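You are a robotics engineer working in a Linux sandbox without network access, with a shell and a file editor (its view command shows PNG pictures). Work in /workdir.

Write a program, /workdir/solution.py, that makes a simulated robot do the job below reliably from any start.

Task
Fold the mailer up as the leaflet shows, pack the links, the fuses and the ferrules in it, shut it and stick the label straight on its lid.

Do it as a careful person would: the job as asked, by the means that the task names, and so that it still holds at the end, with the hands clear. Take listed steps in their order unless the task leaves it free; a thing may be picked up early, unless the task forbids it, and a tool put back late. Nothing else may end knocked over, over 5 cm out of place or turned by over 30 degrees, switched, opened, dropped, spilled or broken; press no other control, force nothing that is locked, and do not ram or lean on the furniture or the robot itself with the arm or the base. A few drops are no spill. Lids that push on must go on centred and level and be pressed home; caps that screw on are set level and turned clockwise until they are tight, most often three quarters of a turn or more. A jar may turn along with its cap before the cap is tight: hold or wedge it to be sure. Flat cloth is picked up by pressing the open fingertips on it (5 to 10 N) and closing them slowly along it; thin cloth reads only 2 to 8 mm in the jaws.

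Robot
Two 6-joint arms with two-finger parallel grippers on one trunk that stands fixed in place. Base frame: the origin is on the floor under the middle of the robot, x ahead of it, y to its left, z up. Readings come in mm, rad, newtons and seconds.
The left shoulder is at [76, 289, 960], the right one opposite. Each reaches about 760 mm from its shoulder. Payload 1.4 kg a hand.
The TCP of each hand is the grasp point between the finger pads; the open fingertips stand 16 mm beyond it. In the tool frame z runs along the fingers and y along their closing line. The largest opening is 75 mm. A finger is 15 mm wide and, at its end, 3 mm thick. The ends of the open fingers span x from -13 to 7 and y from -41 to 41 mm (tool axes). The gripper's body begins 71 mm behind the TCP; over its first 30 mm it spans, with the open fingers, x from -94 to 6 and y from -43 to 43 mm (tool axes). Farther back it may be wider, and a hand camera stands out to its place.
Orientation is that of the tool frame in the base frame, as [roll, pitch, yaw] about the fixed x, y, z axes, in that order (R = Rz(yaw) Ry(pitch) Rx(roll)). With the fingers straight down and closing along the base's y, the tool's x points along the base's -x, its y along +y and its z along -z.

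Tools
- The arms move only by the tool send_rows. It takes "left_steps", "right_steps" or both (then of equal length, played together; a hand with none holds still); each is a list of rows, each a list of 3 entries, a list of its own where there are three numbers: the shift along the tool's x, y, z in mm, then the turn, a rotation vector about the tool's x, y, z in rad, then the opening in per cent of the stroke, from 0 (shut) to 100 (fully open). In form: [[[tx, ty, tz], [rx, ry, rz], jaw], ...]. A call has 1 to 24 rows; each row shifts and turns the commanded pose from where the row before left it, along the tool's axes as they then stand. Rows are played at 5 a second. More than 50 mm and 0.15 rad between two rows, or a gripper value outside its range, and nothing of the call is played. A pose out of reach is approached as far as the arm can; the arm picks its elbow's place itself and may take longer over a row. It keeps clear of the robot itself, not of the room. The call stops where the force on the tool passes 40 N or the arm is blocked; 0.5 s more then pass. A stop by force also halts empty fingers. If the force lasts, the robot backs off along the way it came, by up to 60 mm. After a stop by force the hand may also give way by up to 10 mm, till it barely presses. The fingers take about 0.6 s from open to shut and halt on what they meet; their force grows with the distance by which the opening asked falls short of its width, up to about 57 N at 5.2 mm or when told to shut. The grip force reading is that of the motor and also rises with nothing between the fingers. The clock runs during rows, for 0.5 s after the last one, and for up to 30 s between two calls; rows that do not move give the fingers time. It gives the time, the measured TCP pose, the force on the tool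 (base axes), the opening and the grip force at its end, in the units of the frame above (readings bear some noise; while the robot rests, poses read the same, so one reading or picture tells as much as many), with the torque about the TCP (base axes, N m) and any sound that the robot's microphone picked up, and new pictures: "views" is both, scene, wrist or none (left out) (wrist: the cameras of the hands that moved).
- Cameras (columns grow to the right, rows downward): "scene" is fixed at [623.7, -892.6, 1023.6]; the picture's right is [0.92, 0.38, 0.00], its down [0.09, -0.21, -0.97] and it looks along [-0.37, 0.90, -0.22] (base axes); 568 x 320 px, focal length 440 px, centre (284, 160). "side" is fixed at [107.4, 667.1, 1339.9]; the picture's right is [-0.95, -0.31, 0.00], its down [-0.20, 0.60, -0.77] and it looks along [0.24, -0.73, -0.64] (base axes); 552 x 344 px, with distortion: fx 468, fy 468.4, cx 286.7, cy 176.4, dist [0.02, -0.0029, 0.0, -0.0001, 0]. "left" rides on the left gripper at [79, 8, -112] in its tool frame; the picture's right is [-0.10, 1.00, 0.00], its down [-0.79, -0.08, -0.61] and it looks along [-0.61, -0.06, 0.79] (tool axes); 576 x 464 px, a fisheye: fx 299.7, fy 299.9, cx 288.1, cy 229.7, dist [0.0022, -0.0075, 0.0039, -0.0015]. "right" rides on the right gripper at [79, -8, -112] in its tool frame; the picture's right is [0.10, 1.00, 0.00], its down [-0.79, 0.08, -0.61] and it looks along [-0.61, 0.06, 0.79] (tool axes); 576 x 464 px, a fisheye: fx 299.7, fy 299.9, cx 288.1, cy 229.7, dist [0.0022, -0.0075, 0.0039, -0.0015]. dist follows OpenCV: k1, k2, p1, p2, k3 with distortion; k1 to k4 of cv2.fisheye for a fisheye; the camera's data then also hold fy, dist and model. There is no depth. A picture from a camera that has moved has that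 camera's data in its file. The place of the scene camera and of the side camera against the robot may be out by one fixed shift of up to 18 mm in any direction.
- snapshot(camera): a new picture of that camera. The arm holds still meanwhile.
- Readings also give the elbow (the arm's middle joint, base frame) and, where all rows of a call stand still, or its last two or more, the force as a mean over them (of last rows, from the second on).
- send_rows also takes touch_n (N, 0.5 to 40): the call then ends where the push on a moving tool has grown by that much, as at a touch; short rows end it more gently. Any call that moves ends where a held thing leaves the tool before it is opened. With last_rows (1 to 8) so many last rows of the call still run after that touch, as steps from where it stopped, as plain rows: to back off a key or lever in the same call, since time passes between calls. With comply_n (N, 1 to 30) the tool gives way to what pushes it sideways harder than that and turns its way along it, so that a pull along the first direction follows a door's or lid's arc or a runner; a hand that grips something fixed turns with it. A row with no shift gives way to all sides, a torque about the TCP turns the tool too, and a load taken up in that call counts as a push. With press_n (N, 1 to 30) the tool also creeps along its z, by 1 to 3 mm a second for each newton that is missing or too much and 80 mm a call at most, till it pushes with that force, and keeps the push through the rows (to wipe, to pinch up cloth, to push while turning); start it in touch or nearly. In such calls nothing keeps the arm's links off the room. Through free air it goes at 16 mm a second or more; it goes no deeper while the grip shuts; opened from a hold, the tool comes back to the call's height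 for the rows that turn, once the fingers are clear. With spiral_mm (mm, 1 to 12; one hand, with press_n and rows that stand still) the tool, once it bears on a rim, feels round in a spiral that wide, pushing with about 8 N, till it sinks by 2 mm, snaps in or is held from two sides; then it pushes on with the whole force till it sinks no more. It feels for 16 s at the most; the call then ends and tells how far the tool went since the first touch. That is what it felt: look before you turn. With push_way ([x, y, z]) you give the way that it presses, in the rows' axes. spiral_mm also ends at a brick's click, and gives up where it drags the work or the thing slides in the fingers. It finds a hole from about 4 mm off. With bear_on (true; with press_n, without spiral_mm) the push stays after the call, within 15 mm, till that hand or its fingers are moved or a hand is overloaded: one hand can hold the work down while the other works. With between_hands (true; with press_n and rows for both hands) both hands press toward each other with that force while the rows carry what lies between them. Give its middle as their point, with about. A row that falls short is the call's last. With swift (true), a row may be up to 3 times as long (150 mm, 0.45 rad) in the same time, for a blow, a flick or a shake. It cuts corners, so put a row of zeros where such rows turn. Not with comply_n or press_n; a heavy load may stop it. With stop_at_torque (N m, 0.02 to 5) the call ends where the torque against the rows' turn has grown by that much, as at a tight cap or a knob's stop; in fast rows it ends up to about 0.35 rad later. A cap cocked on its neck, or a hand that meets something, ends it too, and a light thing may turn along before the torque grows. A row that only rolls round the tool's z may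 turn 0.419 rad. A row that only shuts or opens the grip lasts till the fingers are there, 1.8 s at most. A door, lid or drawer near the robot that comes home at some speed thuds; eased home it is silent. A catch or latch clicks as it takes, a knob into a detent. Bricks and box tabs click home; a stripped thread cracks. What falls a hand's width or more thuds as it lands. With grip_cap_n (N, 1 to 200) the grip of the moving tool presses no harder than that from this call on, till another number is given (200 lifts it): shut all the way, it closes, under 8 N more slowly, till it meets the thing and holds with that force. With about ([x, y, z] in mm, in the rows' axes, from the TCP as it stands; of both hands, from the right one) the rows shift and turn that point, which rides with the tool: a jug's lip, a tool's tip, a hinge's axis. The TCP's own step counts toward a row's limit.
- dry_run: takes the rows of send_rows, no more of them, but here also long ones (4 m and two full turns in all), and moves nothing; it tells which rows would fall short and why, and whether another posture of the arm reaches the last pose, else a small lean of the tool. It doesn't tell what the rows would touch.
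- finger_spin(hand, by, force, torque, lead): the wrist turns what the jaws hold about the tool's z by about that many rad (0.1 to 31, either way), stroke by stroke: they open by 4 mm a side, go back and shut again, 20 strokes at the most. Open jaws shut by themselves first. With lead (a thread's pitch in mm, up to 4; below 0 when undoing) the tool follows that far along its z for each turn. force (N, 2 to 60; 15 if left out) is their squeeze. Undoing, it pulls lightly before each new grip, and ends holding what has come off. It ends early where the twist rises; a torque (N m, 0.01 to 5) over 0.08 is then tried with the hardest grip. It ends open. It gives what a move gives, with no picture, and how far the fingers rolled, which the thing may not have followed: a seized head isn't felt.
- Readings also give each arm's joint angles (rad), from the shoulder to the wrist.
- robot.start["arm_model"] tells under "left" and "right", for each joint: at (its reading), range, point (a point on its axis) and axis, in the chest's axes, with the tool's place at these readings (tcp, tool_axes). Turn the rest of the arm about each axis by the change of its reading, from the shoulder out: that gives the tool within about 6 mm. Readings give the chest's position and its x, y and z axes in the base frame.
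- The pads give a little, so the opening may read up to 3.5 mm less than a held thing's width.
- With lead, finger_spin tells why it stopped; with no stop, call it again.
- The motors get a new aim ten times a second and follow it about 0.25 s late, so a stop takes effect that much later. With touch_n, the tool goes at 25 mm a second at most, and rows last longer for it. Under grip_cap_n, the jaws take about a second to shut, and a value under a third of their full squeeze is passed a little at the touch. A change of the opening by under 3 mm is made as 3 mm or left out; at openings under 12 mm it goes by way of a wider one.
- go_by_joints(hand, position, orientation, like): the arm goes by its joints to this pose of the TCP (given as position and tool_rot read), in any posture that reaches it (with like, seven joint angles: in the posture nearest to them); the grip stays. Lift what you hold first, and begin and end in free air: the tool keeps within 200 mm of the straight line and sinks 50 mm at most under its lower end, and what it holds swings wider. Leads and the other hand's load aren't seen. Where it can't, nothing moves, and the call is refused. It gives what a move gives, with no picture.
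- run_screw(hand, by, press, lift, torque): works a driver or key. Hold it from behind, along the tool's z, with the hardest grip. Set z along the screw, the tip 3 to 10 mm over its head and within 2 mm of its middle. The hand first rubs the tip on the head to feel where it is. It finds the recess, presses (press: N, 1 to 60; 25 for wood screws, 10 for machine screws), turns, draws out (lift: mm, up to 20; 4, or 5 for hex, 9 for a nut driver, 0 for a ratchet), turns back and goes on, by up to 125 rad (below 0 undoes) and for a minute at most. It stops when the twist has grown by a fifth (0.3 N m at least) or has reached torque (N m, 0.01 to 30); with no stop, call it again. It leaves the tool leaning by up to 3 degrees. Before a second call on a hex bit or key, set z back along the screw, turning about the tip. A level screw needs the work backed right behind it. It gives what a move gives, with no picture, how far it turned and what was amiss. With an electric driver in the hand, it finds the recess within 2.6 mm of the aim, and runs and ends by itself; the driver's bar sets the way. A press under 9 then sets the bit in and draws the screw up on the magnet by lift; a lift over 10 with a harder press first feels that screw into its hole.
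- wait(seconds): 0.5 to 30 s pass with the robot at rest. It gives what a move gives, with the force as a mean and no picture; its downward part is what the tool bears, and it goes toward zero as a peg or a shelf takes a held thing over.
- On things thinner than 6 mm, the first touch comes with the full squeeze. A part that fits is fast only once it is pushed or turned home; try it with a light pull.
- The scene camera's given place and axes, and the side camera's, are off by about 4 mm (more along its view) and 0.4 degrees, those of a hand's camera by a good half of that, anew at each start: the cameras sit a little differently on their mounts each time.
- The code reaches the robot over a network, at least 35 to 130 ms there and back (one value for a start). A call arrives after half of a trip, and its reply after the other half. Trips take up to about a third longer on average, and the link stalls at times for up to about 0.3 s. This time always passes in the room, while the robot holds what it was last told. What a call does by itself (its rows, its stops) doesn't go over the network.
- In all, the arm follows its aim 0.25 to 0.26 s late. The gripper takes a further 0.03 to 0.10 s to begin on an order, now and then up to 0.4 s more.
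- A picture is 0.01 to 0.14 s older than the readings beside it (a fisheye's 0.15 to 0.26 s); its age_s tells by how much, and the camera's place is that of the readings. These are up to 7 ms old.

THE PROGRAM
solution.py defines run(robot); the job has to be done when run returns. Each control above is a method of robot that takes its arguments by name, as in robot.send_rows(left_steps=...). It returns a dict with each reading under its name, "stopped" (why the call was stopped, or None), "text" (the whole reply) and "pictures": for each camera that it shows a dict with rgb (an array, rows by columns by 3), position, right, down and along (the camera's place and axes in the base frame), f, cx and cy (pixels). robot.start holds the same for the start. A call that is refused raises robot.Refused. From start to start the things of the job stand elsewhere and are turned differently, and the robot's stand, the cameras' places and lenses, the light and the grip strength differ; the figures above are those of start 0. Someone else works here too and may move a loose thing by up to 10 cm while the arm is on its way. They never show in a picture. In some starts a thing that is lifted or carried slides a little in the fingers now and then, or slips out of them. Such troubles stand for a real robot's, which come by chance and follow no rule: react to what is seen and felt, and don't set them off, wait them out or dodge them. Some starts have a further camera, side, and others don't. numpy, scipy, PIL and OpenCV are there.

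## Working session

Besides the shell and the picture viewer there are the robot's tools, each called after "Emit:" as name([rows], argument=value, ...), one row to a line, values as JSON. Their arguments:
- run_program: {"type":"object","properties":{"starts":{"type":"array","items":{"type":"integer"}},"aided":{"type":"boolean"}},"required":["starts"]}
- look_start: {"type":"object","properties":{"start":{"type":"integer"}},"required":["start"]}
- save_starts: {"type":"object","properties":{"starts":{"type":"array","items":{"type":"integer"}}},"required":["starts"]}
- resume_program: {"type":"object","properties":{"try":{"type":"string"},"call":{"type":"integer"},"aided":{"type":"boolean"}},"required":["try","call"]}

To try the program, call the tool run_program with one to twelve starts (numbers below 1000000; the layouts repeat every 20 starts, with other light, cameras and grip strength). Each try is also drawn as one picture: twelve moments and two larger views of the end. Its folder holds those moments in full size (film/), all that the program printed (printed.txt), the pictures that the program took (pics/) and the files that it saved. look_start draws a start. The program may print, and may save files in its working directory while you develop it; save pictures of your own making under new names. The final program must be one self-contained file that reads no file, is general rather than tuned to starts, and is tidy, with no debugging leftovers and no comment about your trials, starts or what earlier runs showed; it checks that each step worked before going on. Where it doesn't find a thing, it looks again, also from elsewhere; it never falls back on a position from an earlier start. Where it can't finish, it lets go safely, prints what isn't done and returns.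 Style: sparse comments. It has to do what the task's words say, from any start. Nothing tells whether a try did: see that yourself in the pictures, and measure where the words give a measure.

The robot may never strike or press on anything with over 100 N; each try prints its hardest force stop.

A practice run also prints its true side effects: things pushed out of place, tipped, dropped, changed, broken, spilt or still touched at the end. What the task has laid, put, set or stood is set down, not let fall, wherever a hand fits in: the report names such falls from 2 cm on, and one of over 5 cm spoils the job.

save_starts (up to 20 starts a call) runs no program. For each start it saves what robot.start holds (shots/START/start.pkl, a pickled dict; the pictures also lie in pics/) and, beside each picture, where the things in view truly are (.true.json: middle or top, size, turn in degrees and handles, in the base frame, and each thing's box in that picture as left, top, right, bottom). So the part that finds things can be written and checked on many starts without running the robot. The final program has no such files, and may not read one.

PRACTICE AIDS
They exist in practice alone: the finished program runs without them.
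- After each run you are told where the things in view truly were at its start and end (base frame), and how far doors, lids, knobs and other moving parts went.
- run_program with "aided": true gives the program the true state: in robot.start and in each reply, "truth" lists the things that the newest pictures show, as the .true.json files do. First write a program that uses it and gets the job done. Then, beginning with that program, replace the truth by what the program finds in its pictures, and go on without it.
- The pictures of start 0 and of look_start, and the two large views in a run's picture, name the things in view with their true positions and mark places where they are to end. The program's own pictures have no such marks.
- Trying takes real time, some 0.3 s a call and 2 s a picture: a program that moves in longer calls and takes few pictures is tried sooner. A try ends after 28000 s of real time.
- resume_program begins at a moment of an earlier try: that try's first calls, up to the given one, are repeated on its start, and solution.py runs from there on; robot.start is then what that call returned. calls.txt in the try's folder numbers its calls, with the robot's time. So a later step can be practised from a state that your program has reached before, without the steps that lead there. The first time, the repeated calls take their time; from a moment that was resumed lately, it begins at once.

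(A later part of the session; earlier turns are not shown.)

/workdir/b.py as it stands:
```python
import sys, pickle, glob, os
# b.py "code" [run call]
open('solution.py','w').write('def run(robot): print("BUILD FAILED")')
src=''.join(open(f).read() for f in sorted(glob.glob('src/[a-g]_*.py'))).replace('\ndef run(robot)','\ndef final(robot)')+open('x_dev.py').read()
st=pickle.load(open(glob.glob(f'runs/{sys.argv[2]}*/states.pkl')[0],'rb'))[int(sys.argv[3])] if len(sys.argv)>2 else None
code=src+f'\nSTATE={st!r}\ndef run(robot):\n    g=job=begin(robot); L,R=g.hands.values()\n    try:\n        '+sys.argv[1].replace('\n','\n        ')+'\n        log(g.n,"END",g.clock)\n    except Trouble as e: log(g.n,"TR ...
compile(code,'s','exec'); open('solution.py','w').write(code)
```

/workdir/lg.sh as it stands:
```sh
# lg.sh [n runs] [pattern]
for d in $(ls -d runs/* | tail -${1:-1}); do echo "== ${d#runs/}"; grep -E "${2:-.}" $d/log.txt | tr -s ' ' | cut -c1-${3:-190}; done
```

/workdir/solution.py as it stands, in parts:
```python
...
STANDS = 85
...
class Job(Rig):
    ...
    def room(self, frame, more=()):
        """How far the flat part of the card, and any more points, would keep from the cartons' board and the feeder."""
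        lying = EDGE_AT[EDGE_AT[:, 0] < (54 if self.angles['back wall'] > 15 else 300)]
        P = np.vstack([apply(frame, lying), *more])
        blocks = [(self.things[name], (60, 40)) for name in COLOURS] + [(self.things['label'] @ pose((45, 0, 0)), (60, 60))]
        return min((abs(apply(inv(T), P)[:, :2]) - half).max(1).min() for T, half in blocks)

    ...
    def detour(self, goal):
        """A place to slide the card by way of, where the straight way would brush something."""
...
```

Emit:
resume_program(try="119_start75", call=86, aided=true)

```text
start 75: the program ran to its end; ended at 851 s after 382 calls; force stops 0; side effects: none; picture: runs/135_start75/film.png
truly, at the start (base frame, mm): mailer middle [354.0, -14.0, 721.0], turned -70.0 degrees; links middle [528.0, -247.0, 737.0], turned 12.0 degrees; mailer inside top [358.0, -13.0, 723.0], turned -70.0 degrees; fuses middle [544.0, -324.0, 737.0], turned 12.0 degrees; ferrules middle [560.0, -400.0, 737.0], turned 12.0 degrees; label middle [451.0, 272.0, 795.0], turned -90.0 degrees; mailer left front ear middle [239.0, 53.0, 721.0], turned to -0.0 degrees (shut 90.0, open 0.0); mailer left outer wall middle [313.0, 98.0, 721.0], turned to -0.0 degrees (shut 90.0, open 0.0); mailer left wall top middle [300.0, 134.0, 721.0], turned to -0.0 degrees (shut 90.0, open 0.0); mailer front wall middle [273.0, -44.0, 721.0], turned to 0.0 degrees (shut 90.0, open 0.0); mailer left inner wall middle [287.0, 170.0, 721.0], turned to -0.0 degrees (shut 90.0, open 0.0); mailer left back ear middle [399.0, 112.0, 721.0], turned to 0.0 degrees (shut 90.0, open 0.0); mailer back wall middle [436.0, 16.0, 721.0], turned to -0.0 degrees (shut 90.0, open 0.0); mailer right front ear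 middle [309.0, -140.0, 721.0], turned to -0.0 degrees (shut 90.0, open 0.0); mailer right outer wall middle [395.0, -126.0, 721.0], turned to -0.0 degrees (shut 90.0, open 0.0); mailer left lid wing middle [482.0, 137.0, 721.0], turned to 0.0 degrees (shut 90.0, open 0.0)
truly, at the end (base frame, mm): mailer middle [392.0, -37.0, 721.0], turned -91.0 degrees; links middle [396.0, -31.0, 731.0], turned -4.0 degrees; fuses middle [396.0, -29.0, 747.0], turned -1.0 degrees; ferrules middle [393.0, -33.0, 763.0], turned -3.0 degrees; label middle [389.0, -59.0, 792.0], turned -92.0 degrees; mailer left wall top middle [394.0, 43.0, 792.0], turned to 93.9 degrees (shut 90.0, open 0.0); mailer right wall top middle [390.0, -117.0, 793.0], turned to 89.4 degrees (shut 90.0, open 0.0); mailer left outer wall middle [394.0, 46.0, 757.0], turned to 89.6 degrees (shut 90.0, open 0.0); mailer right outer wall middle [390.0, -121.0, 757.0], turned to 89.6 degrees (shut 90.0, open 0.0); mailer left front ear middle [365.0, 44.0, 756.0], turned to 89.5 degrees (shut 90.0, open 0.0); mailer left lid wing middle [396.0, 35.0, 764.0], turned to 89.2 degrees (shut 90.0, open 0.0); mailer right lid wing middle [392.0, -110.0, 764.0], turned to 89.2 degrees (shut 90.0, open 0.0); mailer left inner wall middle [394.0, 39.0, 757.0], turned to 85.5 degrees (shut 90.0, open 0.0); mailer right inner wall middle [390.0, -114.0, 758.0], turned to 90.0 degrees (shut 90.0, open 0.0); label feeder middle [497.0, 272.0, 757.0], turned -90.0 degrees; mailer lid middle [392.0, -37.0, 790.0], turned to 91.5 degrees (shut 90.0, open 0.0)
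truly, parts that move: mailer left front ear turns from 90 (shut) to 0 (open) degrees: -0 at the start, -29.2 to 167.6 on the way, 89.5 at the end; mailer left outer wall turns from 90 (shut) to 0 (open) degrees: -0 at the start, -0 to 90.4 on the way, 89.6 at the end; mailer left wall top turns from 90 (shut) to 0 (open) degrees: -0 at the start, -0.7 to 94.3 on the way, 93.9 at the end; mailer front wall turns from 90 (shut) to 0 (open) degrees: 0 at the start, 0 to 149.1 on the way, 89.3 at the end; mailer left inner wall turns from 90 (shut) to 0 (open) degrees: -0 at the start, -0.5 to 125.4 on the way, 85.5 at the end; mailer left back ear turns from 90 (shut) to 0 (open) degrees: 0 at the start, -54.3 to 152.8 on the way, 89.4 at the end; mailer back wall turns from 90 (shut) to 0 (open) degrees: -0 at the start, -0 to 155.9 on the way, 91.1 at the end; mailer right front ear turns from 90 (shut) to 0 (open) degrees: -0 at the start, -29.2 to 167 on the way, 89.5 at the end
```

```bash
cd /workdir && python3 an.py 1; ./lg.sh 1 . 170 | head -20;  ./lg.sh 1 "latch|click|turned|hover|END|TROUBLE" 170
```

```text
== 135_start75 468 END 850.8 RbackE:96 RfrontE:99 Rinner:24/48 LbackE:91 LfrontE:100 Linner:47 links:5,6,10,-3,0 fuses:5,8,26,1,0 ferrules:3,5,42,-1,0 tuck:57/88 Rwing:88 Lwing:89 label:-3,-22,71,-91,3
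   [273 pack r links] 276 spot links False
   [273 pack r links] 279 spot links False
== 135_start75
86 drag t=152
 89 look | e-3,0,0
 94 look box344,-57,8,0 | e-2,0,0
 98 look | e-4,0,0
99 raise_back_wall l t=163
 102 look | e-3,-1,0
 115 look back=99 LbackE=-25 RbackE=-28 Rwing=4 | e0,1,0 back-6(59)? LbackE+0(16) RbackE+0(16) Rwing-5
116 drag t=206
 119 look | e-2,0,0 Rwing-5
 124 look box379,-34,1,0 | e-3,1,0
 128 look | e-3,1,0
129 raise_front_wall l t=218
 132 look | e-2,0,1
 145 look box379,-29,2,0 front=88 back=88 LfrontE=-13 RfrontE=-13 | e-1,2,0 front-1(70)? LfrontE+1(14) RfrontE+1(14)
146 grip_front_wall l t=262
 149 look | e-2,1,0
152 slide l t=271
154 fold_ear r 1 True t=274
 161 look box382,-28,3,0 back=80 RbackE=96 | e-4,1,-1 RbackE-1(18)
== 135_start75
195 latch_side r t=369
 ! 196 heard: click
253 latch_side l t=492
 ! 254 heard: click
 turned -2.4
 451 snap hover label-tip 16,-4,-20 yaw -91.0 tilt 48 w0.1
468 END 850.8
```

```bash
cd /workdir && cp -r src old/src_135
python3 b.py "g.fix=0; whole(g)" && wc -l solution.py
```

```text
2003 solution.py
```

Emit:
run_program(starts=[71,72,78,73,44,35,62,30,20,34], aided=true)

```text
start 71: the program ran to its end; ended at 813 s after 436 calls; force stops 0; side effects: none; picture: runs/136_start71/film.png
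truly, at the start (base frame, mm): mailer middle [290.0, -90.0, 721.0], turned -73.0 degrees; links middle [505.0, -209.0, 737.0], turned -1.0 degrees; mailer inside top [294.0, -89.0, 723.0], turned -73.0 degrees; fuses middle [503.0, -286.0, 737.0], turned -1.0 degrees; ferrules middle [501.0, -364.0, 737.0], turned -1.0 degrees; label middle [378.0, 376.0, 795.0], turned -90.0 degrees; mailer left wall top middle [245.0, 61.0, 721.0], turned to -0.0 degrees (shut 90.0, open 0.0); mailer left outer wall middle [256.0, 24.0, 721.0], turned to -0.0 degrees (shut 90.0, open 0.0); mailer left inner wall middle [234.0, 97.0, 721.0], turned to -0.0 degrees (shut 90.0, open 0.0); mailer left back ear middle [343.0, 33.0, 721.0], turned to 0.0 degrees (shut 90.0, open 0.0); mailer left front ear middle [179.0, -17.0, 721.0], turned to -0.0 degrees (shut 90.0, open 0.0); mailer right wall top middle [336.0, -242.0, 721.0], turned to -0.0 degrees (shut 90.0, open 0.0); mailer right outer wall middle [324.0, -204.0, 721.0], turned to -0.0 degrees (shut 90.0, open 0.0); mailer right inner wall middle [347.0, -278.0, 721.0], turned to -0.0 degrees (shut 90.0, open 0.0); mailer right back ear middle [402.0, -164.0, 721.0], turned to 0.0 degrees (shut 90.0, open 0.0); mailer left lid wing middle [426.0, 53.0, 721.0], turned to 0.0 degrees (shut 90.0, open 0.0)
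truly, at the end (base frame, mm): mailer middle [406.0, -14.0, 721.0], turned -92.0 degrees; links middle [408.0, -17.0, 731.0], turned -1.0 degrees; mailer inside top [410.0, -14.0, 723.0], turned -92.0 degrees; fuses middle [410.0, -16.0, 747.0], turned -2.0 degrees; ferrules middle [409.0, -14.0, 763.0], turned -1.0 degrees; label middle [405.0, -36.0, 792.0], turned -92.0 degrees; mailer left wall top middle [408.0, 66.0, 792.0], turned to 93.9 degrees (shut 90.0, open 0.0); mailer right wall top middle [403.0, -94.0, 792.0], turned to 91.9 degrees (shut 90.0, open 0.0); mailer left outer wall middle [408.0, 70.0, 757.0], turned to 89.6 degrees (shut 90.0, open 0.0); mailer left front ear middle [379.0, 67.0, 756.0], turned to 89.5 degrees (shut 90.0, open 0.0); mailer right outer wall middle [403.0, -97.0, 757.0], turned to 89.6 degrees (shut 90.0, open 0.0); mailer left lid wing middle [410.0, 57.0, 764.0], turned to 91.9 degrees (shut 90.0, open 0.0); mailer left inner wall middle [408.0, 63.0, 757.0], turned to 85.6 degrees (shut 90.0, open 0.0); mailer right front ear middle [374.0, -93.0, 756.0], turned to 89.5 degrees (shut 90.0, open 0.0); mailer right inner wall middle [404.0, -90.0, 758.0], turned to 87.6 degrees (shut 90.0, open 0.0); mailer right lid wing middle [406.0, -82.0, 764.0], turned to 98.2 degrees (shut 90.0, open 0.0)
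truly, parts that move: mailer left wall top turns from 90 (shut) to 0 (open) degrees: -0 at the start, -1 to 94.2 on the way, 93.9 at the end; mailer left outer wall turns from 90 (shut) to 0 (open) degrees: -0 at the start, -0 to 90.4 on the way, 89.6 at the end; mailer left inner wall turns from 90 (shut) to 0 (open) degrees: -0 at the start, -0 to 125.1 on the way, 85.6 at the end; mailer left back ear turns from 90 (shut) to 0 (open) degrees: 0 at the start, -43.9 to 167.7 on the way, 89.5 at the end; mailer left front ear turns from 90 (shut) to 0 (open) degrees: -0 at the start, -32.2 to 167.3 on the way, 89.5 at the end; mailer right wall top turns from 90 (shut) to 0 (open) degrees: -0 at the start, -0.7 to 92.3 on the way, 91.9 at the end; mailer right outer wall turns from 90 (shut) to 0 (open) degrees: -0 at the start, -1.4 to 90.4 on the way, 89.6 at the end; mailer right inner wall turns from 90 (shut) to 0 (open) degrees: -0 at the start, -0 to 124.5 on the way, 87.6 at the end

start 72: the program ran to its end; ended at 793 s after 424 calls; force stops 0; side effects: none; picture: runs/136_start72/film.png
truly, at the start (base frame, mm): mailer middle [424.0, 65.0, 721.0], turned -107.0 degrees; links middle [577.0, -173.0, 737.0], turned -4.0 degrees; mailer inside top [428.0, 64.0, 723.0], turned -107.0 degrees; fuses middle [572.0, -251.0, 737.0], turned -4.0 degrees; ferrules middle [567.0, -329.0, 737.0], turned -4.0 degrees; label middle [494.0, 417.0, 795.0], turned -90.0 degrees; mailer right inner wall middle [368.0, -122.0, 721.0], turned to -0.0 degrees (shut 90.0, open 0.0); mailer right wall top middle [379.0, -86.0, 721.0], turned to -0.0 degrees (shut 90.0, open 0.0); mailer right outer wall middle [390.0, -49.0, 721.0], turned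 to -0.0 degrees (shut 90.0, open 0.0); mailer right back ear middle [477.0, -57.0, 721.0], turned to 0.0 degrees (shut 90.0, open 0.0); mailer right front ear middle [313.0, -9.0, 721.0], turned to -0.0 degrees (shut 90.0, open 0.0); mailer front wall middle [341.0, 90.0, 721.0], turned to 0.0 degrees (shut 90.0, open 0.0); mailer left front ear middle [371.0, 188.0, 721.0], turned to -0.0 degrees (shut 90.0, open 0.0); mailer right lid wing middle [561.0, -78.0, 721.0], turned to 0.0 degrees (shut 90.0, open 0.0); spares board middle [564.0, -250.0, 724.0], turned -94.0 degrees; mailer left outer wall middle [458.0, 179.0, 721.0], turned to -0.0 degrees (shut 90.0, open 0.0)
truly, at the end (base frame, mm): mailer middle [398.0, -8.0, 721.0], turned -87.0 degrees; links middle [406.0, -11.0, 731.0], turned 3.0 degrees; mailer inside top [402.0, -8.0, 723.0], turned -87.0 degrees; ferrules middle [409.0, -8.0, 763.0], turned 3.0 degrees; label middle [391.0, -26.0, 792.0], turned -87.0 degrees; mailer left wall top middle [394.0, 72.0, 792.0], turned to 94.6 degrees (shut 90.0, open 0.0); mailer right wall top middle [402.0, -88.0, 793.0], turned to 83.8 degrees (shut 90.0, open 0.0); mailer left outer wall middle [394.0, 75.0, 757.0], turned to 89.6 degrees (shut 90.0, open 0.0); mailer left front ear middle [365.0, 70.0, 756.0], turned to 89.5 degrees (shut 90.0, open 0.0); mailer right outer wall middle [402.0, -92.0, 757.0], turned to 89.6 degrees (shut 90.0, open 0.0); mailer left lid wing middle [397.0, 62.0, 764.0], turned to 93.5 degrees (shut 90.0, open 0.0); mailer left inner wall middle [394.0, 68.0, 757.0], turned to 84.8 degrees (shut 90.0, open 0.0); mailer right front ear middle [373.0, -90.0, 756.0], turned to 89.5 degrees (shut 90.0, open 0.0); mailer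 right lid wing middle [403.0, -79.0, 764.0], turned to 91.6 degrees (shut 90.0, open 0.0); mailer right inner wall middle [401.0, -85.0, 759.0], turned to 95.6 degrees (shut 90.0, open 0.0); mailer left back ear middle [422.0, 73.0, 755.0], turned to 89.5 degrees (shut 90.0, open 0.0)
truly, parts that move: mailer right inner wall turns from 90 (shut) to 0 (open) degrees: -0 at the start, -0 to 125.5 on the way, 95.6 at the end; mailer right wall top turns from 90 (shut) to 0 (open) degrees: -0 at the start, -0.7 to 84 on the way, 83.8 at the end; mailer right outer wall turns from 90 (shut) to 0 (open) degrees: -0 at the start, -0.8 to 90.5 on the way, 89.6 at the end; mailer right back ear turns from 90 (shut) to 0 (open) degrees: 0 at the start, -47.9 to 159.9 on the way, 89.5 at the end; mailer right front ear turns from 90 (shut) to 0 (open) degrees: -0 at the start, -43.6 to 167.6 on the way, 89.5 at the end; mailer front wall turns from 90 (shut) to 0 (open) degrees: 0 at the start, 0 to 153 on the way, 89.3 at the end; mailer left front ear turns from 90 (shut) to 0 (open) degrees: -0 at the start, -43.6 to 170.7 on the way, 89.5 at the end; mailer right lid wing turns from 90 (shut) to 0 (open) degrees: 0 at the start, -3.2 to 154.6 on the way, 91.6 at the end

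start 78: the program ran to its end; ended at 773 s after 418 calls; force stops 0; side effects: none; picture: runs/136_start78/film.png
truly, at the start (base frame, mm): mailer middle [373.0, -69.0, 721.0], turned -83.0 degrees; links middle [608.0, -224.0, 737.0], turned 0.0 degrees; mailer inside top [377.0, -69.0, 723.0], turned -83.0 degrees; fuses middle [608.0, -302.0, 737.0], turned 0.0 degrees; ferrules middle [608.0, -380.0, 737.0], turned 0.0 degrees; label middle [484.0, 376.0, 795.0], turned -91.0 degrees; mailer left front ear middle [276.0, 22.0, 721.0], turned to -0.0 degrees (shut 90.0, open 0.0); mailer left outer wall middle [359.0, 49.0, 721.0], turned to -0.0 degrees (shut 90.0, open 0.0); mailer left wall top middle [354.0, 87.0, 721.0], turned to -0.0 degrees (shut 90.0, open 0.0); mailer left inner wall middle [350.0, 125.0, 721.0], turned to -0.0 degrees (shut 90.0, open 0.0); mailer front wall middle [287.0, -80.0, 721.0], turned to 0.0 degrees (shut 90.0, open 0.0); mailer left back ear middle [446.0, 43.0, 721.0], turned to 0.0 degrees (shut 90.0, open 0.0); mailer back wall middle [460.0, -59.0, 721.0], turned to -0.0 degrees (shut 90.0, open 0.0); mailer right front ear middle [301.0, -182.0, 721.0], turned to -0.0 degrees (shut 90.0, open 0.0); mailer left lid wing middle [532.0, 49.0, 721.0], turned to 0.0 degrees (shut 90.0, open 0.0); mailer right inner wall middle [397.0, -264.0, 721.0], turned to -0.0 degrees (shut 90.0, open 0.0)
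truly, at the end (base frame, mm): mailer middle [384.0, -9.0, 721.0], turned -91.0 degrees; links middle [390.0, -10.0, 731.0], turned 1.0 degrees; mailer inside top [388.0, -9.0, 723.0], turned -91.0 degrees; fuses middle [391.0, -10.0, 747.0], turned -1.0 degrees; ferrules middle [390.0, -11.0, 763.0], turned -1.0 degrees; label middle [382.0, -31.0, 792.0], turned -91.0 degrees; mailer left wall top middle [385.0, 71.0, 792.0], turned to 93.7 degrees (shut 90.0, open 0.0); mailer right wall top middle [382.0, -90.0, 792.0], turned to 94.0 degrees (shut 90.0, open 0.0); mailer left outer wall middle [386.0, 74.0, 757.0], turned to 89.6 degrees (shut 90.0, open 0.0); mailer left front ear middle [356.0, 71.0, 756.0], turned to 89.5 degrees (shut 90.0, open 0.0); mailer left lid wing middle [388.0, 61.0, 764.0], turned to 92.6 degrees (shut 90.0, open 0.0); mailer left inner wall middle [385.0, 67.0, 757.0], turned to 85.7 degrees (shut 90.0, open 0.0); mailer right outer wall middle [382.0, -93.0, 757.0], turned to 89.6 degrees (shut 90.0, open 0.0); mailer right front ear middle [353.0, -89.0, 756.0], turned to 89.5 degrees (shut 90.0, open 0.0); mailer right lid wing middle [384.0, -81.0, 764.0], turned to 91.8 degrees (shut 90.0, open 0.0); mailer left back ear middle [414.0, 70.0, 755.0], turned to 89.5 degrees (shut 90.0, open 0.0)
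truly, parts that move: mailer left front ear turns from 90 (shut) to 0 (open) degrees: -0 at the start, -40.6 to 172 on the way, 89.5 at the end; mailer left outer wall turns from 90 (shut) to 0 (open) degrees: -0 at the start, -0 to 90.4 on the way, 89.6 at the end; mailer left wall top turns from 90 (shut) to 0 (open) degrees: -0 at the start, -0.8 to 93.9 on the way, 93.7 at the end; mailer left inner wall turns from 90 (shut) to 0 (open) degrees: -0 at the start, -0 to 124.2 on the way, 85.7 at the end; mailer front wall turns from 90 (shut) to 0 (open) degrees: 0 at the start, 0 to 152.1 on the way, 89.3 at the end; mailer left back ear turns from 90 (shut) to 0 (open) degrees: 0 at the start, -53.4 to 163.6 on the way, 89.5 at the end; mailer back wall turns from 90 (shut) to 0 (open) degrees: -0 at the start, -0.3 to 155.6 on the way, 91.1 at the end; mailer right front ear turns from 90 (shut) to 0 (open) degrees: -0 at the start, -40.6 to 166.6 on the way, 89.5 at the end

start 73: the program ran to its end; ended at 833 s after 445 calls; force stops 0; side effects: none; picture: runs/136_start73/film.png
truly, at the start (base frame, mm): mailer middle [317.0, -21.0, 721.0], turned -69.0 degrees; links middle [535.0, -149.0, 737.0], turned -1.0 degrees; mailer inside top [321.0, -20.0, 723.0], turned -69.0 degrees; fuses middle [533.0, -227.0, 737.0], turned -1.0 degrees; ferrules middle [532.0, -305.0, 737.0], turned -1.0 degrees; label middle [434.0, 360.0, 795.0], turned -89.0 degrees; mailer left outer wall middle [273.0, 89.0, 721.0], turned to -0.0 degrees (shut 90.0, open 0.0); mailer left wall top middle [259.0, 125.0, 721.0], turned to -0.0 degrees (shut 90.0, open 0.0); mailer left front ear middle [200.0, 43.0, 721.0], turned to -0.0 degrees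 (shut 90.0, open 0.0); mailer left inner wall middle [245.0, 161.0, 721.0], turned to -0.0 degrees (shut 90.0, open 0.0); mailer left back ear middle [359.0, 105.0, 721.0], turned to 0.0 degrees (shut 90.0, open 0.0); mailer front wall middle [236.0, -53.0, 721.0], turned to 0.0 degrees (shut 90.0, open 0.0); mailer back wall middle [398.0, 11.0, 721.0], turned to -0.0 degrees (shut 90.0, open 0.0); mailer left lid wing middle [441.0, 133.0, 721.0], turned to 0.0 degrees (shut 90.0, open 0.0); mailer lid middle [478.0, 42.0, 721.0], turned to -0.0 degrees (shut 90.0, open 0.0); mailer right front ear middle [275.0, -148.0, 721.0], turned to -0.0 degrees (shut 90.0, open 0.0)
truly, at the end (base frame, mm): mailer middle [373.0, -8.0, 721.0], turned -90.0 degrees; links middle [381.0, -9.0, 731.0], turned 0.0 degrees; mailer inside top [377.0, -8.0, 723.0], turned -90.0 degrees; fuses middle [380.0, -8.0, 747.0], turned 1.0 degrees; ferrules middle [381.0, -8.0, 763.0], turned 1.0 degrees; label middle [374.0, -29.0, 792.0], turned -91.0 degrees; mailer right wall top middle [373.0, -88.0, 793.0], turned to 89.4 degrees (shut 90.0, open 0.0); mailer left wall top middle [374.0, 72.0, 792.0], turned to 94.5 degrees (shut 90.0, open 0.0); mailer right outer wall middle [373.0, -92.0, 757.0], turned to 89.6 degrees (shut 90.0, open 0.0); mailer left outer wall middle [374.0, 75.0, 757.0], turned to 89.6 degrees (shut 90.0, open 0.0); mailer right front ear middle [344.0, -88.0, 756.0], turned to 89.5 degrees (shut 90.0, open 0.0); mailer right lid wing middle [376.0, -81.0, 764.0], turned to 89.2 degrees (shut 90.0, open 0.0); mailer left front ear middle [345.0, 72.0, 756.0], turned to 89.5 degrees (shut 90.0, open 0.0); mailer right inner wall middle [373.0, -85.0, 758.0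], turned to 90.0 degrees (shut 90.0, open 0.0); mailer left lid wing middle [376.0, 63.0, 764.0], turned to 92.2 degrees (shut 90.0, open 0.0); mailer left inner wall middle [374.0, 68.0, 757.0], turned to 84.9 degrees (shut 90.0, open 0.0)
truly, parts that move: mailer left outer wall turns from 90 (shut) to 0 (open) degrees: -0 at the start, -0 to 90.4 on the way, 89.6 at the end; mailer left wall top turns from 90 (shut) to 0 (open) degrees: -0 at the start, -0.8 to 94.7 on the way, 94.5 at the end; mailer left front ear turns from 90 (shut) to 0 (open) degrees: -0 at the start, -45.9 to 167.7 on the way, 89.5 at the end; mailer left inner wall turns from 90 (shut) to 0 (open) degrees: -0 at the start, -0 to 125 on the way, 84.9 at the end; mailer left back ear turns from 90 (shut) to 0 (open) degrees: 0 at the start, -52.8 to 157 on the way, 89.5 at the end; mailer front wall turns from 90 (shut) to 0 (open) degrees: 0 at the start, 0 to 153.6 on the way, 89.3 at the end; mailer back wall turns from 90 (shut) to 0 (open) degrees: -0 at the start, -1.6 to 155.3 on the way, 91.1 at the end; mailer left lid wing turns from 90 (shut) to 0 (open) degrees: 0 at the start, 0 to 155.5 on the way, 92.2 at the end

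start 44: the program ran to its end; ended at 854 s after 457 calls; force stops 0; side effects: none; picture: runs/136_start44/film.png
truly, at the start (base frame, mm): mailer middle [412.0, 105.0, 721.0], turned -65.0 degrees; links middle [583.0, -169.0, 737.0], turned -5.0 degrees; mailer inside top [416.0, 107.0, 723.0], turned -65.0 degrees; fuses middle [576.0, -247.0, 737.0], turned -5.0 degrees; ferrules middle [569.0, -324.0, 737.0], turned -5.0 degrees; label middle [474.0, 366.0, 795.0], turned -89.0 degrees; mailer front wall middle [333.0, 69.0, 721.0], turned to 0.0 degrees (shut 90.0, open 0.0); mailer left front ear middle [291.0, 163.0, 721.0], turned to -0.0 degrees (shut 90.0, open 0.0); mailer left outer wall middle [362.0, 213.0, 721.0], turned to -0.0 degrees (shut 90.0, open 0.0); mailer left wall top middle [346.0, 249.0, 721.0], turned to -0.0 degrees (shut 90.0, open 0.0); mailer right front ear middle [377.0, -24.0, 721.0], turned to -0.0 degrees (shut 90.0, open 0.0); mailer left inner wall middle [330.0, 283.0, 721.0], turned to -0.0 degrees (shut 90.0, open 0.0); mailer back wall middle [491.0, 142.0, 721.0], turned to -0.0 degrees (shut 90.0, open 0.0); mailer left back ear middle [447.0, 234.0, 721.0], turned to 0.0 degrees (shut 90.0, open 0.0); mailer right outer wall middle [462.0, -3.0, 721.0], turned to -0.0 degrees (shut 90.0, open 0.0); mailer right wall top middle [478.0, -38.0, 721.0], turned to -0.0 degrees (shut 90.0, open 0.0)
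truly, at the end (base frame, mm): mailer middle [411.0, -3.0, 721.0], turned -88.0 degrees; links middle [417.0, -3.0, 731.0], turned 3.0 degrees; mailer inside top [415.0, -3.0, 723.0], turned -88.0 degrees; fuses middle [416.0, -1.0, 747.0], turned 3.0 degrees; ferrules middle [418.0, 0.0, 763.0], turned 2.0 degrees; label middle [411.0, -23.0, 792.0], turned -88.0 degrees; mailer right wall top middle [414.0, -83.0, 792.0], turned to 94.1 degrees (shut 90.0, open 0.0); mailer left wall top middle [409.0, 77.0, 792.0], turned to 92.8 degrees (shut 90.0, open 0.0); mailer right outer wall middle [414.0, -87.0, 757.0], turned to 89.6 degrees (shut 90.0, open 0.0); mailer left outer wall middle [409.0, 80.0, 757.0], turned to 89.6 degrees (shut 90.0, open 0.0); mailer right front ear middle [385.0, -84.0, 756.0], turned to 89.5 degrees (shut 90.0, open 0.0); mailer right lid wing middle [416.0, -74.0, 764.0], turned to 91.8 degrees (shut 90.0, open 0.0); mailer left front ear middle [380.0, 76.0, 756.0], turned to 89.5 degrees (shut 90.0, open 0.0); mailer right inner wall middle [414.0, -79.0, 757.0], turned to 85.3 degrees (shut 90.0, open 0.0); mailer left inner wall middle [409.0, 73.0, 758.0], turned to 86.6 degrees (shut 90.0, open 0.0); mailer left lid wing middle [412.0, 66.0, 764.0], turned to 96.3 degrees (shut 90.0, open 0.0)
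truly, parts that move: mailer front wall turns from 90 (shut) to 0 (open) degrees: 0 at the start, 0 to 150.9 on the way, 89.3 at the end; mailer left front ear turns from 90 (shut) to 0 (open) degrees: -0 at the start, -36 to 168.1 on the way, 89.5 at the end; mailer left outer wall turns from 90 (shut) to 0 (open) degrees: -0 at the start, -0 to 90.4 on the way, 89.6 at the end; mailer left wall top turns from 90 (shut) to 0 (open) degrees: -0 at the start, -0.9 to 93 on the way, 92.8 at the end; mailer right front ear turns from 90 (shut) to 0 (open) degrees: -0 at the start, -36 to 166.6 on the way, 89.5 at the end; mailer left inner wall turns from 90 (shut) to 0 (open) degrees: -0 at the start, -0 to 124.6 on the way, 86.6 at the end; mailer back wall turns from 90 (shut) to 0 (open) degrees: -0 at the start, -1.3 to 155.3 on the way, 91.1 at the end; mailer left back ear turns from 90 (shut) to 0 (open) degrees: 0 at the start, -52.7 to 168 on the way, 89.5 at the end

start 35: the program ran to its end; ended at 788 s after 431 calls; force stops 0; side effects: none; picture: runs/136_start35/film.png
truly, at the start (base frame, mm): mailer middle [354.0, -14.0, 721.0], turned -70.0 degrees; links middle [528.0, -247.0, 737.0], turned 12.0 degrees; mailer inside top [358.0, -13.0, 723.0], turned -70.0 degrees; fuses middle [544.0, -324.0, 737.0], turned 12.0 degrees; ferrules middle [560.0, -400.0, 737.0], turned 12.0 degrees; label middle [451.0, 272.0, 795.0], turned -90.0 degrees; mailer left outer wall middle [313.0, 98.0, 721.0], turned to -0.0 degrees (shut 90.0, open 0.0); mailer left wall top middle [300.0, 134.0, 721.0], turned to -0.0 degrees (shut 90.0, open 0.0); mailer left back ear middle [399.0, 112.0, 721.0], turned to 0.0 degrees (shut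 90.0, open 0.0); mailer left front ear middle [239.0, 53.0, 721.0], turned to -0.0 degrees (shut 90.0, open 0.0); mailer left inner wall middle [287.0, 170.0, 721.0], turned to -0.0 degrees (shut 90.0, open 0.0); mailer back wall middle [436.0, 16.0, 721.0], turned to -0.0 degrees (shut 90.0, open 0.0); mailer front wall middle [273.0, -44.0, 721.0], turned to 0.0 degrees (shut 90.0, open 0.0); mailer left lid wing middle [482.0, 137.0, 721.0], turned to 0.0 degrees (shut 90.0, open 0.0); mailer lid middle [516.0, 45.0, 721.0], turned to -0.0 degrees (shut 90.0, open 0.0); mailer right outer wall middle [395.0, -126.0, 721.0], turned to -0.0 degrees (shut 90.0, open 0.0)
truly, at the end (base frame, mm): mailer middle [392.0, -41.0, 721.0], turned -90.0 degrees; links middle [393.0, -41.0, 731.0], turned 1.0 degrees; mailer inside top [396.0, -41.0, 723.0], turned -90.0 degrees; fuses middle [394.0, -42.0, 747.0], turned 1.0 degrees; ferrules middle [391.0, -42.0, 763.0], turned 1.0 degrees; label middle [389.0, -61.0, 792.0], turned -89.0 degrees; mailer right wall top middle [392.0, -122.0, 793.0], turned to 90.1 degrees (shut 90.0, open 0.0); mailer left wall top middle [391.0, 39.0, 792.0], turned to 93.9 degrees (shut 90.0, open 0.0); mailer left outer wall middle [391.0, 42.0, 757.0], turned to 89.6 degrees (shut 90.0, open 0.0); mailer right outer wall middle [392.0, -125.0, 757.0], turned to 89.6 degrees (shut 90.0, open 0.0); mailer right front ear middle [363.0, -122.0, 756.0], turned to 89.5 degrees (shut 90.0, open 0.0); mailer left front ear middle [362.0, 38.0, 756.0], turned to 89.5 degrees (shut 90.0, open 0.0); mailer left lid wing middle [393.0, 30.0, 764.0], turned to 91.1 degrees (shut 90.0, open 0.0); mailer right lid wing middle [394.0, -112.0, 764.0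], turned to 92.7 degrees (shut 90.0, open 0.0); mailer right inner wall middle [392.0, -118.0, 758.0], turned to 89.3 degrees (shut 90.0, open 0.0); mailer left inner wall middle [391.0, 35.0, 757.0], turned to 85.5 degrees (shut 90.0, open 0.0)
truly, parts that move: mailer left outer wall turns from 90 (shut) to 0 (open) degrees: -0 at the start, -0 to 90.4 on the way, 89.6 at the end; mailer left wall top turns from 90 (shut) to 0 (open) degrees: -0 at the start, -0.8 to 94.2 on the way, 93.9 at the end; mailer left back ear turns from 90 (shut) to 0 (open) degrees: 0 at the start, -52.7 to 166.7 on the way, 89.5 at the end; mailer left front ear turns from 90 (shut) to 0 (open) degrees: -0 at the start, -36 to 172 on the way, 89.5 at the end; mailer left inner wall turns from 90 (shut) to 0 (open) degrees: -0 at the start, -0 to 125.5 on the way, 85.5 at the end; mailer back wall turns from 90 (shut) to 0 (open) degrees: -0 at the start, -0.2 to 155.4 on the way, 91.1 at the end; mailer front wall turns from 90 (shut) to 0 (open) degrees: 0 at the start, 0 to 150.9 on the way, 89.3 at the end; mailer left lid wing turns from 90 (shut) to 0 (open) degrees: 0 at the start, 0 to 153.8 on the way, 91.1 at the end

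start 62: the program ran to its end; ended at 899 s after 474 calls; force stops 0; side effects: none; picture: runs/136_start62/film.png
truly, at the start (base frame, mm): mailer middle [270.0, -45.0, 721.0], turned -112.0 degrees; links middle [463.0, -273.0, 737.0], turned 3.0 degrees; mailer inside top [273.0, -46.0, 723.0], turned -112.0 degrees; fuses middle [467.0, -351.0, 737.0], turned 3.0 degrees; ferrules middle [470.0, -429.0, 737.0], turned 3.0 degrees; label middle [396.0, 298.0, 795.0], turned -91.0 degrees; mailer left outer wall middle [314.0, 66.0, 721.0], turned to -0.0 degrees (shut 90.0, open 0.0); mailer front wall middle [189.0, -13.0, 721.0], turned to 0.0 degrees (shut 90.0, open 0.0); mailer left front ear middle [228.0, 82.0, 721.0], turned to -0.0 degrees (shut 90.0, open 0.0); mailer back wall middle [351.0, -77.0, 721.0], turned to -0.0 degrees (shut 90.0, open 0.0); mailer left wall top middle [328.0, 102.0, 721.0], turned to -0.0 degrees (shut 90.0, open 0.0); mailer left back ear middle [387.0, 19.0, 721.0], turned to 0.0 degrees (shut 90.0, open 0.0); mailer left inner wall middle [342.0, 137.0, 721.0], turned to -0.0 degrees (shut 90.0, open 0.0); mailer right front ear middle [152.0, -109.0, 721.0], turned to -0.0 degrees (shut 90.0, open 0.0); mailer right outer wall middle [226.0, -156.0, 721.0], turned to -0.0 degrees (shut 90.0, open 0.0); mailer right back ear middle [311.0, -172.0, 721.0], turned to 0.0 degrees (shut 90.0, open 0.0)
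truly, at the end (base frame, mm): mailer middle [392.0, -2.0, 721.0], turned -91.0 degrees; links middle [398.0, -3.0, 731.0], turned 0.0 degrees; mailer inside top [396.0, -2.0, 723.0], turned -91.0 degrees; fuses middle [395.0, -4.0, 747.0], turned -1.0 degrees; ferrules middle [395.0, -4.0, 763.0], turned -1.0 degrees; label middle [391.0, -23.0, 792.0], turned -91.0 degrees; mailer right wall top middle [391.0, -82.0, 793.0], turned to 84.0 degrees (shut 90.0, open 0.0); mailer left wall top middle [394.0, 78.0, 792.0], turned to 91.7 degrees (shut 90.0, open 0.0); mailer left outer wall middle [394.0, 81.0, 757.0], turned to 89.6 degrees (shut 90.0, open 0.0); mailer right outer wall middle [391.0, -86.0, 757.0], turned to 89.6 degrees (shut 90.0, open 0.0); label feeder middle [442.0, 297.0, 757.0], turned -91.0 degrees; mailer left front ear middle [365.0, 79.0, 756.0], turned to 89.5 degrees (shut 90.0, open 0.0); mailer right front ear middle [362.0, -82.0, 756.0], turned to 89.5 degrees (shut 90.0, open 0.0); mailer left lid wing middle [396.0, 70.0, 764.0], turned to 89.6 degrees (shut 90.0, open 0.0); mailer right inner wall middle [391.0, -78.0, 759.0], turned to 95.4 degrees (shut 90.0, open 0.0); mailer left inner wall middle [394.0, 74.0, 758.0], turned to 87.7 degrees (shut 90.0, open 0.0)
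truly, parts that move: mailer left outer wall turns from 90 (shut) to 0 (open) degrees: -0 at the start, -0 to 90.4 on the way, 89.6 at the end; mailer front wall turns from 90 (shut) to 0 (open) degrees: 0 at the start, 0 to 151.1 on the way, 89.3 at the end; mailer left front ear turns from 90 (shut) to 0 (open) degrees: -0 at the start, -36.8 to 169.3 on the way, 89.5 at the end; mailer back wall turns from 90 (shut) to 0 (open) degrees: -0 at the start, -0 to 155.4 on the way, 91.1 at the end; mailer left wall top turns from 90 (shut) to 0 (open) degrees: -0 at the start, -0.8 to 91.8 on the way, 91.7 at the end; mailer left back ear turns from 90 (shut) to 0 (open) degrees: 0 at the start, -53.5 to 155.1 on the way, 89.5 at the end; mailer left inner wall turns from 90 (shut) to 0 (open) degrees: -0 at the start, -0 to 124.7 on the way, 87.7 at the end; mailer right front ear turns from 90 (shut) to 0 (open) degrees: -0 at the start, -36.8 to 167.1 on the way, 89.5 at the end

start 30: the program ran to its end; ended at 810 s after 436 calls; force stops 0; side effects: none; picture: runs/136_start30/film.png
truly, at the start (base frame, mm): mailer middle [333.0, 52.0, 721.0], turned -58.0 degrees; links middle [489.0, -227.0, 737.0], turned 0.0 degrees; mailer inside top [336.0, 54.0, 723.0], turned -58.0 degrees; fuses middle [489.0, -305.0, 737.0], turned 0.0 degrees; ferrules middle [488.0, -383.0, 737.0], turned 0.0 degrees; label middle [377.0, 363.0, 795.0], turned -90.0 degrees; mailer right front ear middle [314.0, -80.0, 721.0], turned to -0.0 degrees (shut 90.0, open 0.0); mailer right inner wall middle [436.0, -114.0, 721.0], turned to -0.0 degrees (shut 90.0, open 0.0); mailer right wall top middle [416.0, -82.0, 721.0], turned to -0.0 degrees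 (shut 90.0, open 0.0); mailer right outer wall middle [396.0, -49.0, 721.0], turned to -0.0 degrees (shut 90.0, open 0.0); mailer front wall middle [259.0, 6.0, 721.0], turned to 0.0 degrees (shut 90.0, open 0.0); mailer left front ear middle [206.0, 94.0, 721.0], turned to -0.0 degrees (shut 90.0, open 0.0); mailer left outer wall middle [270.0, 153.0, 721.0], turned to -0.0 degrees (shut 90.0, open 0.0); spares board middle [481.0, -305.0, 724.0], turned -90.0 degrees; mailer left wall top middle [249.0, 186.0, 721.0], turned to -0.0 degrees (shut 90.0, open 0.0); mailer left back ear middle [351.0, 184.0, 721.0], turned to 0.0 degrees (shut 90.0, open 0.0)
truly, at the end (base frame, mm): mailer middle [389.0, -9.0, 721.0], turned -92.0 degrees; links middle [392.0, -9.0, 731.0], turned 0.0 degrees; mailer inside top [393.0, -9.0, 723.0], turned -92.0 degrees; fuses middle [391.0, -9.0, 747.0], turned -1.0 degrees; ferrules middle [388.0, -10.0, 763.0], turned 0.0 degrees; label middle [382.0, -27.0, 792.0], turned -92.0 degrees; mailer right wall top middle [386.0, -89.0, 793.0], turned to 83.7 degrees (shut 90.0, open 0.0); mailer left wall top middle [392.0, 71.0, 792.0], turned to 94.1 degrees (shut 90.0, open 0.0); mailer right outer wall middle [386.0, -93.0, 757.0], turned to 89.6 degrees (shut 90.0, open 0.0); mailer right front ear middle [357.0, -88.0, 756.0], turned to 89.5 degrees (shut 90.0, open 0.0); mailer left outer wall middle [392.0, 74.0, 757.0], turned to 89.6 degrees (shut 90.0, open 0.0); mailer right inner wall middle [386.0, -85.0, 759.0], turned to 95.7 degrees (shut 90.0, open 0.0); mailer right lid wing middle [388.0, -80.0, 764.0], turned to 92.3 degrees (shut 90.0, open 0.0); mailer left front ear middle [363.0, 72.0, 756.0], turned to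 89.5 degrees (shut 90.0, open 0.0); mailer left lid wing middle [394.0, 63.0, 764.0], turned to 89.5 degrees (shut 90.0, open 0.0); mailer left inner wall middle [392.0, 67.0, 757.0], turned to 85.3 degrees (shut 90.0, open 0.0)
truly, parts that move: mailer right front ear turns from 90 (shut) to 0 (open) degrees: -0 at the start, -38.1 to 167 on the way, 89.5 at the end; mailer right inner wall turns from 90 (shut) to 0 (open) degrees: -0 at the start, -0 to 125.8 on the way, 95.7 at the end; mailer right wall top turns from 90 (shut) to 0 (open) degrees: -0 at the start, -0.8 to 83.9 on the way, 83.7 at the end; mailer right outer wall turns from 90 (shut) to 0 (open) degrees: -0 at the start, -1.3 to 90.4 on the way, 89.6 at the end; mailer front wall turns from 90 (shut) to 0 (open) degrees: 0 at the start, 0 to 151.4 on the way, 89.3 at the end; mailer left front ear turns from 90 (shut) to 0 (open) degrees: -0 at the start, -38.1 to 167.7 on the way, 89.5 at the end; mailer left outer wall turns from 90 (shut) to 0 (open) degrees: -0 at the start, -0 to 90.4 on the way, 89.6 at the end; mailer left wall top turns from 90 (shut) to 0 (open) degrees: -0 at the start, -0.8 to 94.3 on the way, 94.1 at the end

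start 20: the program ran to its end; ended at 828 s after 453 calls; force stops 0; side effects: none; picture: runs/136_start20/film.png
truly, at the start (base frame, mm): mailer middle [279.0, 31.0, 721.0], turned -111.0 degrees; links middle [483.0, -191.0, 737.0], turned 5.0 degrees; mailer inside top [283.0, 29.0, 723.0], turned -111.0 degrees; fuses middle [489.0, -269.0, 737.0], turned 5.0 degrees; ferrules middle [495.0, -346.0, 737.0], turned 5.0 degrees; label middle [397.0, 340.0, 795.0], turned -91.0 degrees; mailer front wall middle [198.0, 61.0, 721.0], turned to 0.0 degrees (shut 90.0, open 0.0); mailer left outer wall middle [321.0, 142.0, 721.0], turned to -0.0 degrees (shut 90.0, open 0.0); mailer left front ear middle [235.0, 157.0, 721.0], turned to -0.0 degrees (shut 90.0, open 0.0); mailer back wall middle [361.0, 0.0, 721.0], turned to -0.0 degrees (shut 90.0, open 0.0); mailer left back ear middle [395.0, 97.0, 721.0], turned to 0.0 degrees (shut 90.0, open 0.0); mailer left wall top middle [335.0, 178.0, 721.0], turned to -0.0 degrees (shut 90.0, open 0.0); mailer right front ear middle [163.0, -36.0, 721.0], turned to -0.0 degrees (shut 90.0, open 0.0); mailer right outer wall middle [237.0, -81.0, 721.0], turned to -0.0 degrees (shut 90.0, open 0.0); mailer right back ear middle [323.0, -96.0, 721.0], turned to 0.0 degrees (shut 90.0, open 0.0); mailer left inner wall middle [348.0, 214.0, 721.0], turned to -0.0 degrees (shut 90.0, open 0.0)
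truly, at the end (base frame, mm): mailer middle [381.0, -18.0, 721.0], turned -93.0 degrees; links middle [380.0, -21.0, 731.0], turned -2.0 degrees; mailer inside top [385.0, -18.0, 723.0], turned -93.0 degrees; fuses middle [375.0, -18.0, 747.0], turned -1.0 degrees; ferrules middle [373.0, -19.0, 763.0], turned -3.0 degrees; label middle [381.0, -39.0, 792.0], turned -93.0 degrees; mailer right wall top middle [378.0, -98.0, 792.0], turned to 94.5 degrees (shut 90.0, open 0.0); mailer left wall top middle [385.0, 62.0, 793.0], turned to 85.8 degrees (shut 90.0, open 0.0); mailer right outer wall middle [377.0, -101.0, 757.0], turned to 89.6 degrees (shut 90.0, open 0.0); mailer left outer wall middle [385.0, 66.0, 757.0], turned to 89.6 degrees (shut 90.0, open 0.0); mailer right front ear middle [349.0, -97.0, 756.0], turned to 89.5 degrees (shut 90.0, open 0.0); mailer left front ear middle [356.0, 64.0, 756.0], turned to 89.5 degrees (shut 90.0, open 0.0); mailer right lid wing middle [380.0, -89.0, 764.0], turned to 92.6 degrees (shut 90.0, open 0.0); mailer left lid wing middle [387.0, 53.0, 764.0], turned to 91.9 degrees (shut 90.0, open 0.0); mailer left inner wall middle [385.0, 59.0, 758.0], turned to 93.6 degrees (shut 90.0, open 0.0); mailer right inner wall middle [378.0, -94.0, 757.0], turned to 84.9 degrees (shut 90.0, open 0.0)
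truly, parts that move: mailer front wall turns from 90 (shut) to 0 (open) degrees: 0 at the start, 0 to 153.5 on the way, 89.3 at the end; mailer left outer wall turns from 90 (shut) to 0 (open) degrees: -0 at the start, -0 to 90.4 on the way, 89.6 at the end; mailer left front ear turns from 90 (shut) to 0 (open) degrees: -0 at the start, -45.7 to 172 on the way, 89.5 at the end; mailer back wall turns from 90 (shut) to 0 (open) degrees: -0 at the start, -0 to 152.5 on the way, 91.1 at the end; mailer left back ear turns from 90 (shut) to 0 (open) degrees: 0 at the start, -43.6 to 157.4 on the way, 89.5 at the end; mailer left wall top turns from 90 (shut) to 0 (open) degrees: -0 at the start, -0.7 to 85.9 on the way, 85.8 at the end; mailer right front ear turns from 90 (shut) to 0 (open) degrees: -0 at the start, -45.7 to 168.4 on the way, 89.5 at the end; mailer right outer wall turns from 90 (shut) to 0 (open) degrees: -0 at the start, -0.4 to 90.4 on the way, 89.6 at the end

start 34: the program ran to its end; ended at 795 s after 437 calls; force stops 0; side effects: none; picture: runs/136_start34/film.png
truly, at the start (base frame, mm): mailer middle [377.0, -18.0, 721.0], turned -79.0 degrees; links middle [598.0, -155.0, 737.0], turned -5.0 degrees; mailer inside top [381.0, -17.0, 723.0], turned -79.0 degrees; fuses middle [591.0, -233.0, 737.0], turned -5.0 degrees; ferrules middle [584.0, -310.0, 737.0], turned -5.0 degrees; label middle [485.0, 410.0, 795.0], turned -91.0 degrees; mailer left front ear middle [273.0, 66.0, 721.0], turned to -0.0 degrees (shut 90.0, open 0.0); mailer front wall middle [292.0, -35.0, 721.0], turned to 0.0 degrees (shut 90.0, open 0.0); mailer left outer wall middle [354.0, 99.0, 721.0], turned to -0.0 degrees (shut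 90.0, open 0.0); mailer left wall top middle [346.0, 137.0, 721.0], turned to -0.0 degrees (shut 90.0, open 0.0); mailer left inner wall middle [339.0, 174.0, 721.0], turned to -0.0 degrees (shut 90.0, open 0.0); mailer left back ear middle [441.0, 100.0, 721.0], turned to 0.0 degrees (shut 90.0, open 0.0); mailer right front ear middle [314.0, -135.0, 721.0], turned to -0.0 degrees (shut 90.0, open 0.0); mailer back wall middle [463.0, -1.0, 721.0], turned to -0.0 degrees (shut 90.0, open 0.0); mailer right outer wall middle [401.0, -134.0, 721.0], turned to -0.0 degrees (shut 90.0, open 0.0); mailer right wall top middle [408.0, -173.0, 721.0], turned to -0.0 degrees (shut 90.0, open 0.0)
truly, at the end (base frame, mm): mailer middle [374.0, -4.0, 721.0], turned -89.0 degrees; links middle [381.0, -6.0, 731.0], turned 2.0 degrees; mailer inside top [378.0, -4.0, 723.0], turned -89.0 degrees; fuses middle [383.0, -6.0, 747.0], turned 1.0 degrees; ferrules middle [380.0, -5.0, 763.0], turned 1.0 degrees; label middle [378.0, -26.0, 792.0], turned -88.0 degrees; mailer right wall top middle [376.0, -85.0, 793.0], turned to 87.2 degrees (shut 90.0, open 0.0); mailer left wall top middle [372.0, 76.0, 792.0], turned to 94.3 degrees (shut 90.0, open 0.0); mailer right outer wall middle [376.0, -88.0, 757.0], turned to 89.6 degrees (shut 90.0, open 0.0); mailer left outer wall middle [372.0, 79.0, 757.0], turned to 89.6 degrees (shut 90.0, open 0.0); mailer left front ear middle [343.0, 75.0, 756.0], turned to 89.5 degrees (shut 90.0, open 0.0); mailer right lid wing middle [378.0, -76.0, 764.0], turned to 90.4 degrees (shut 90.0, open 0.0); mailer left lid wing middle [374.0, 68.0, 764.0], turned to 89.9 degrees (shut 90.0, open 0.0); mailer right inner wall middle [376.0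, -81.0, 758.0], turned to 92.2 degrees (shut 90.0, open 0.0); mailer left inner wall middle [372.0, 72.0, 757.0], turned to 85.1 degrees (shut 90.0, open 0.0); mailer right back ear middle [404.0, -84.0, 755.0], turned to 89.5 degrees (shut 90.0, open 0.0)
truly, parts that move: mailer left front ear turns from 90 (shut) to 0 (open) degrees: -0 at the start, -46.4 to 171 on the way, 89.5 at the end; mailer front wall turns from 90 (shut) to 0 (open) degrees: 0 at the start, 0 to 153.7 on the way, 89.3 at the end; mailer left outer wall turns from 90 (shut) to 0 (open) degrees: -0 at the start, -0 to 90.4 on the way, 89.6 at the end; mailer left wall top turns from 90 (shut) to 0 (open) degrees: -0 at the start, -0.9 to 94.6 on the way, 94.3 at the end; mailer left inner wall turns from 90 (shut) to 0 (open) degrees: -0 at the start, -0 to 124.7 on the way, 85.1 at the end; mailer left back ear turns from 90 (shut) to 0 (open) degrees: 0 at the start, -52.2 to 163 on the way, 89.5 at the end; mailer right front ear turns from 90 (shut) to 0 (open) degrees: -0 at the start, -46.4 to 168.5 on the way, 89.5 at the end; mailer back wall turns from 90 (shut) to 0 (open) degrees: -0 at the start, -3.1 to 155.4 on the way, 91.1 at the end
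```

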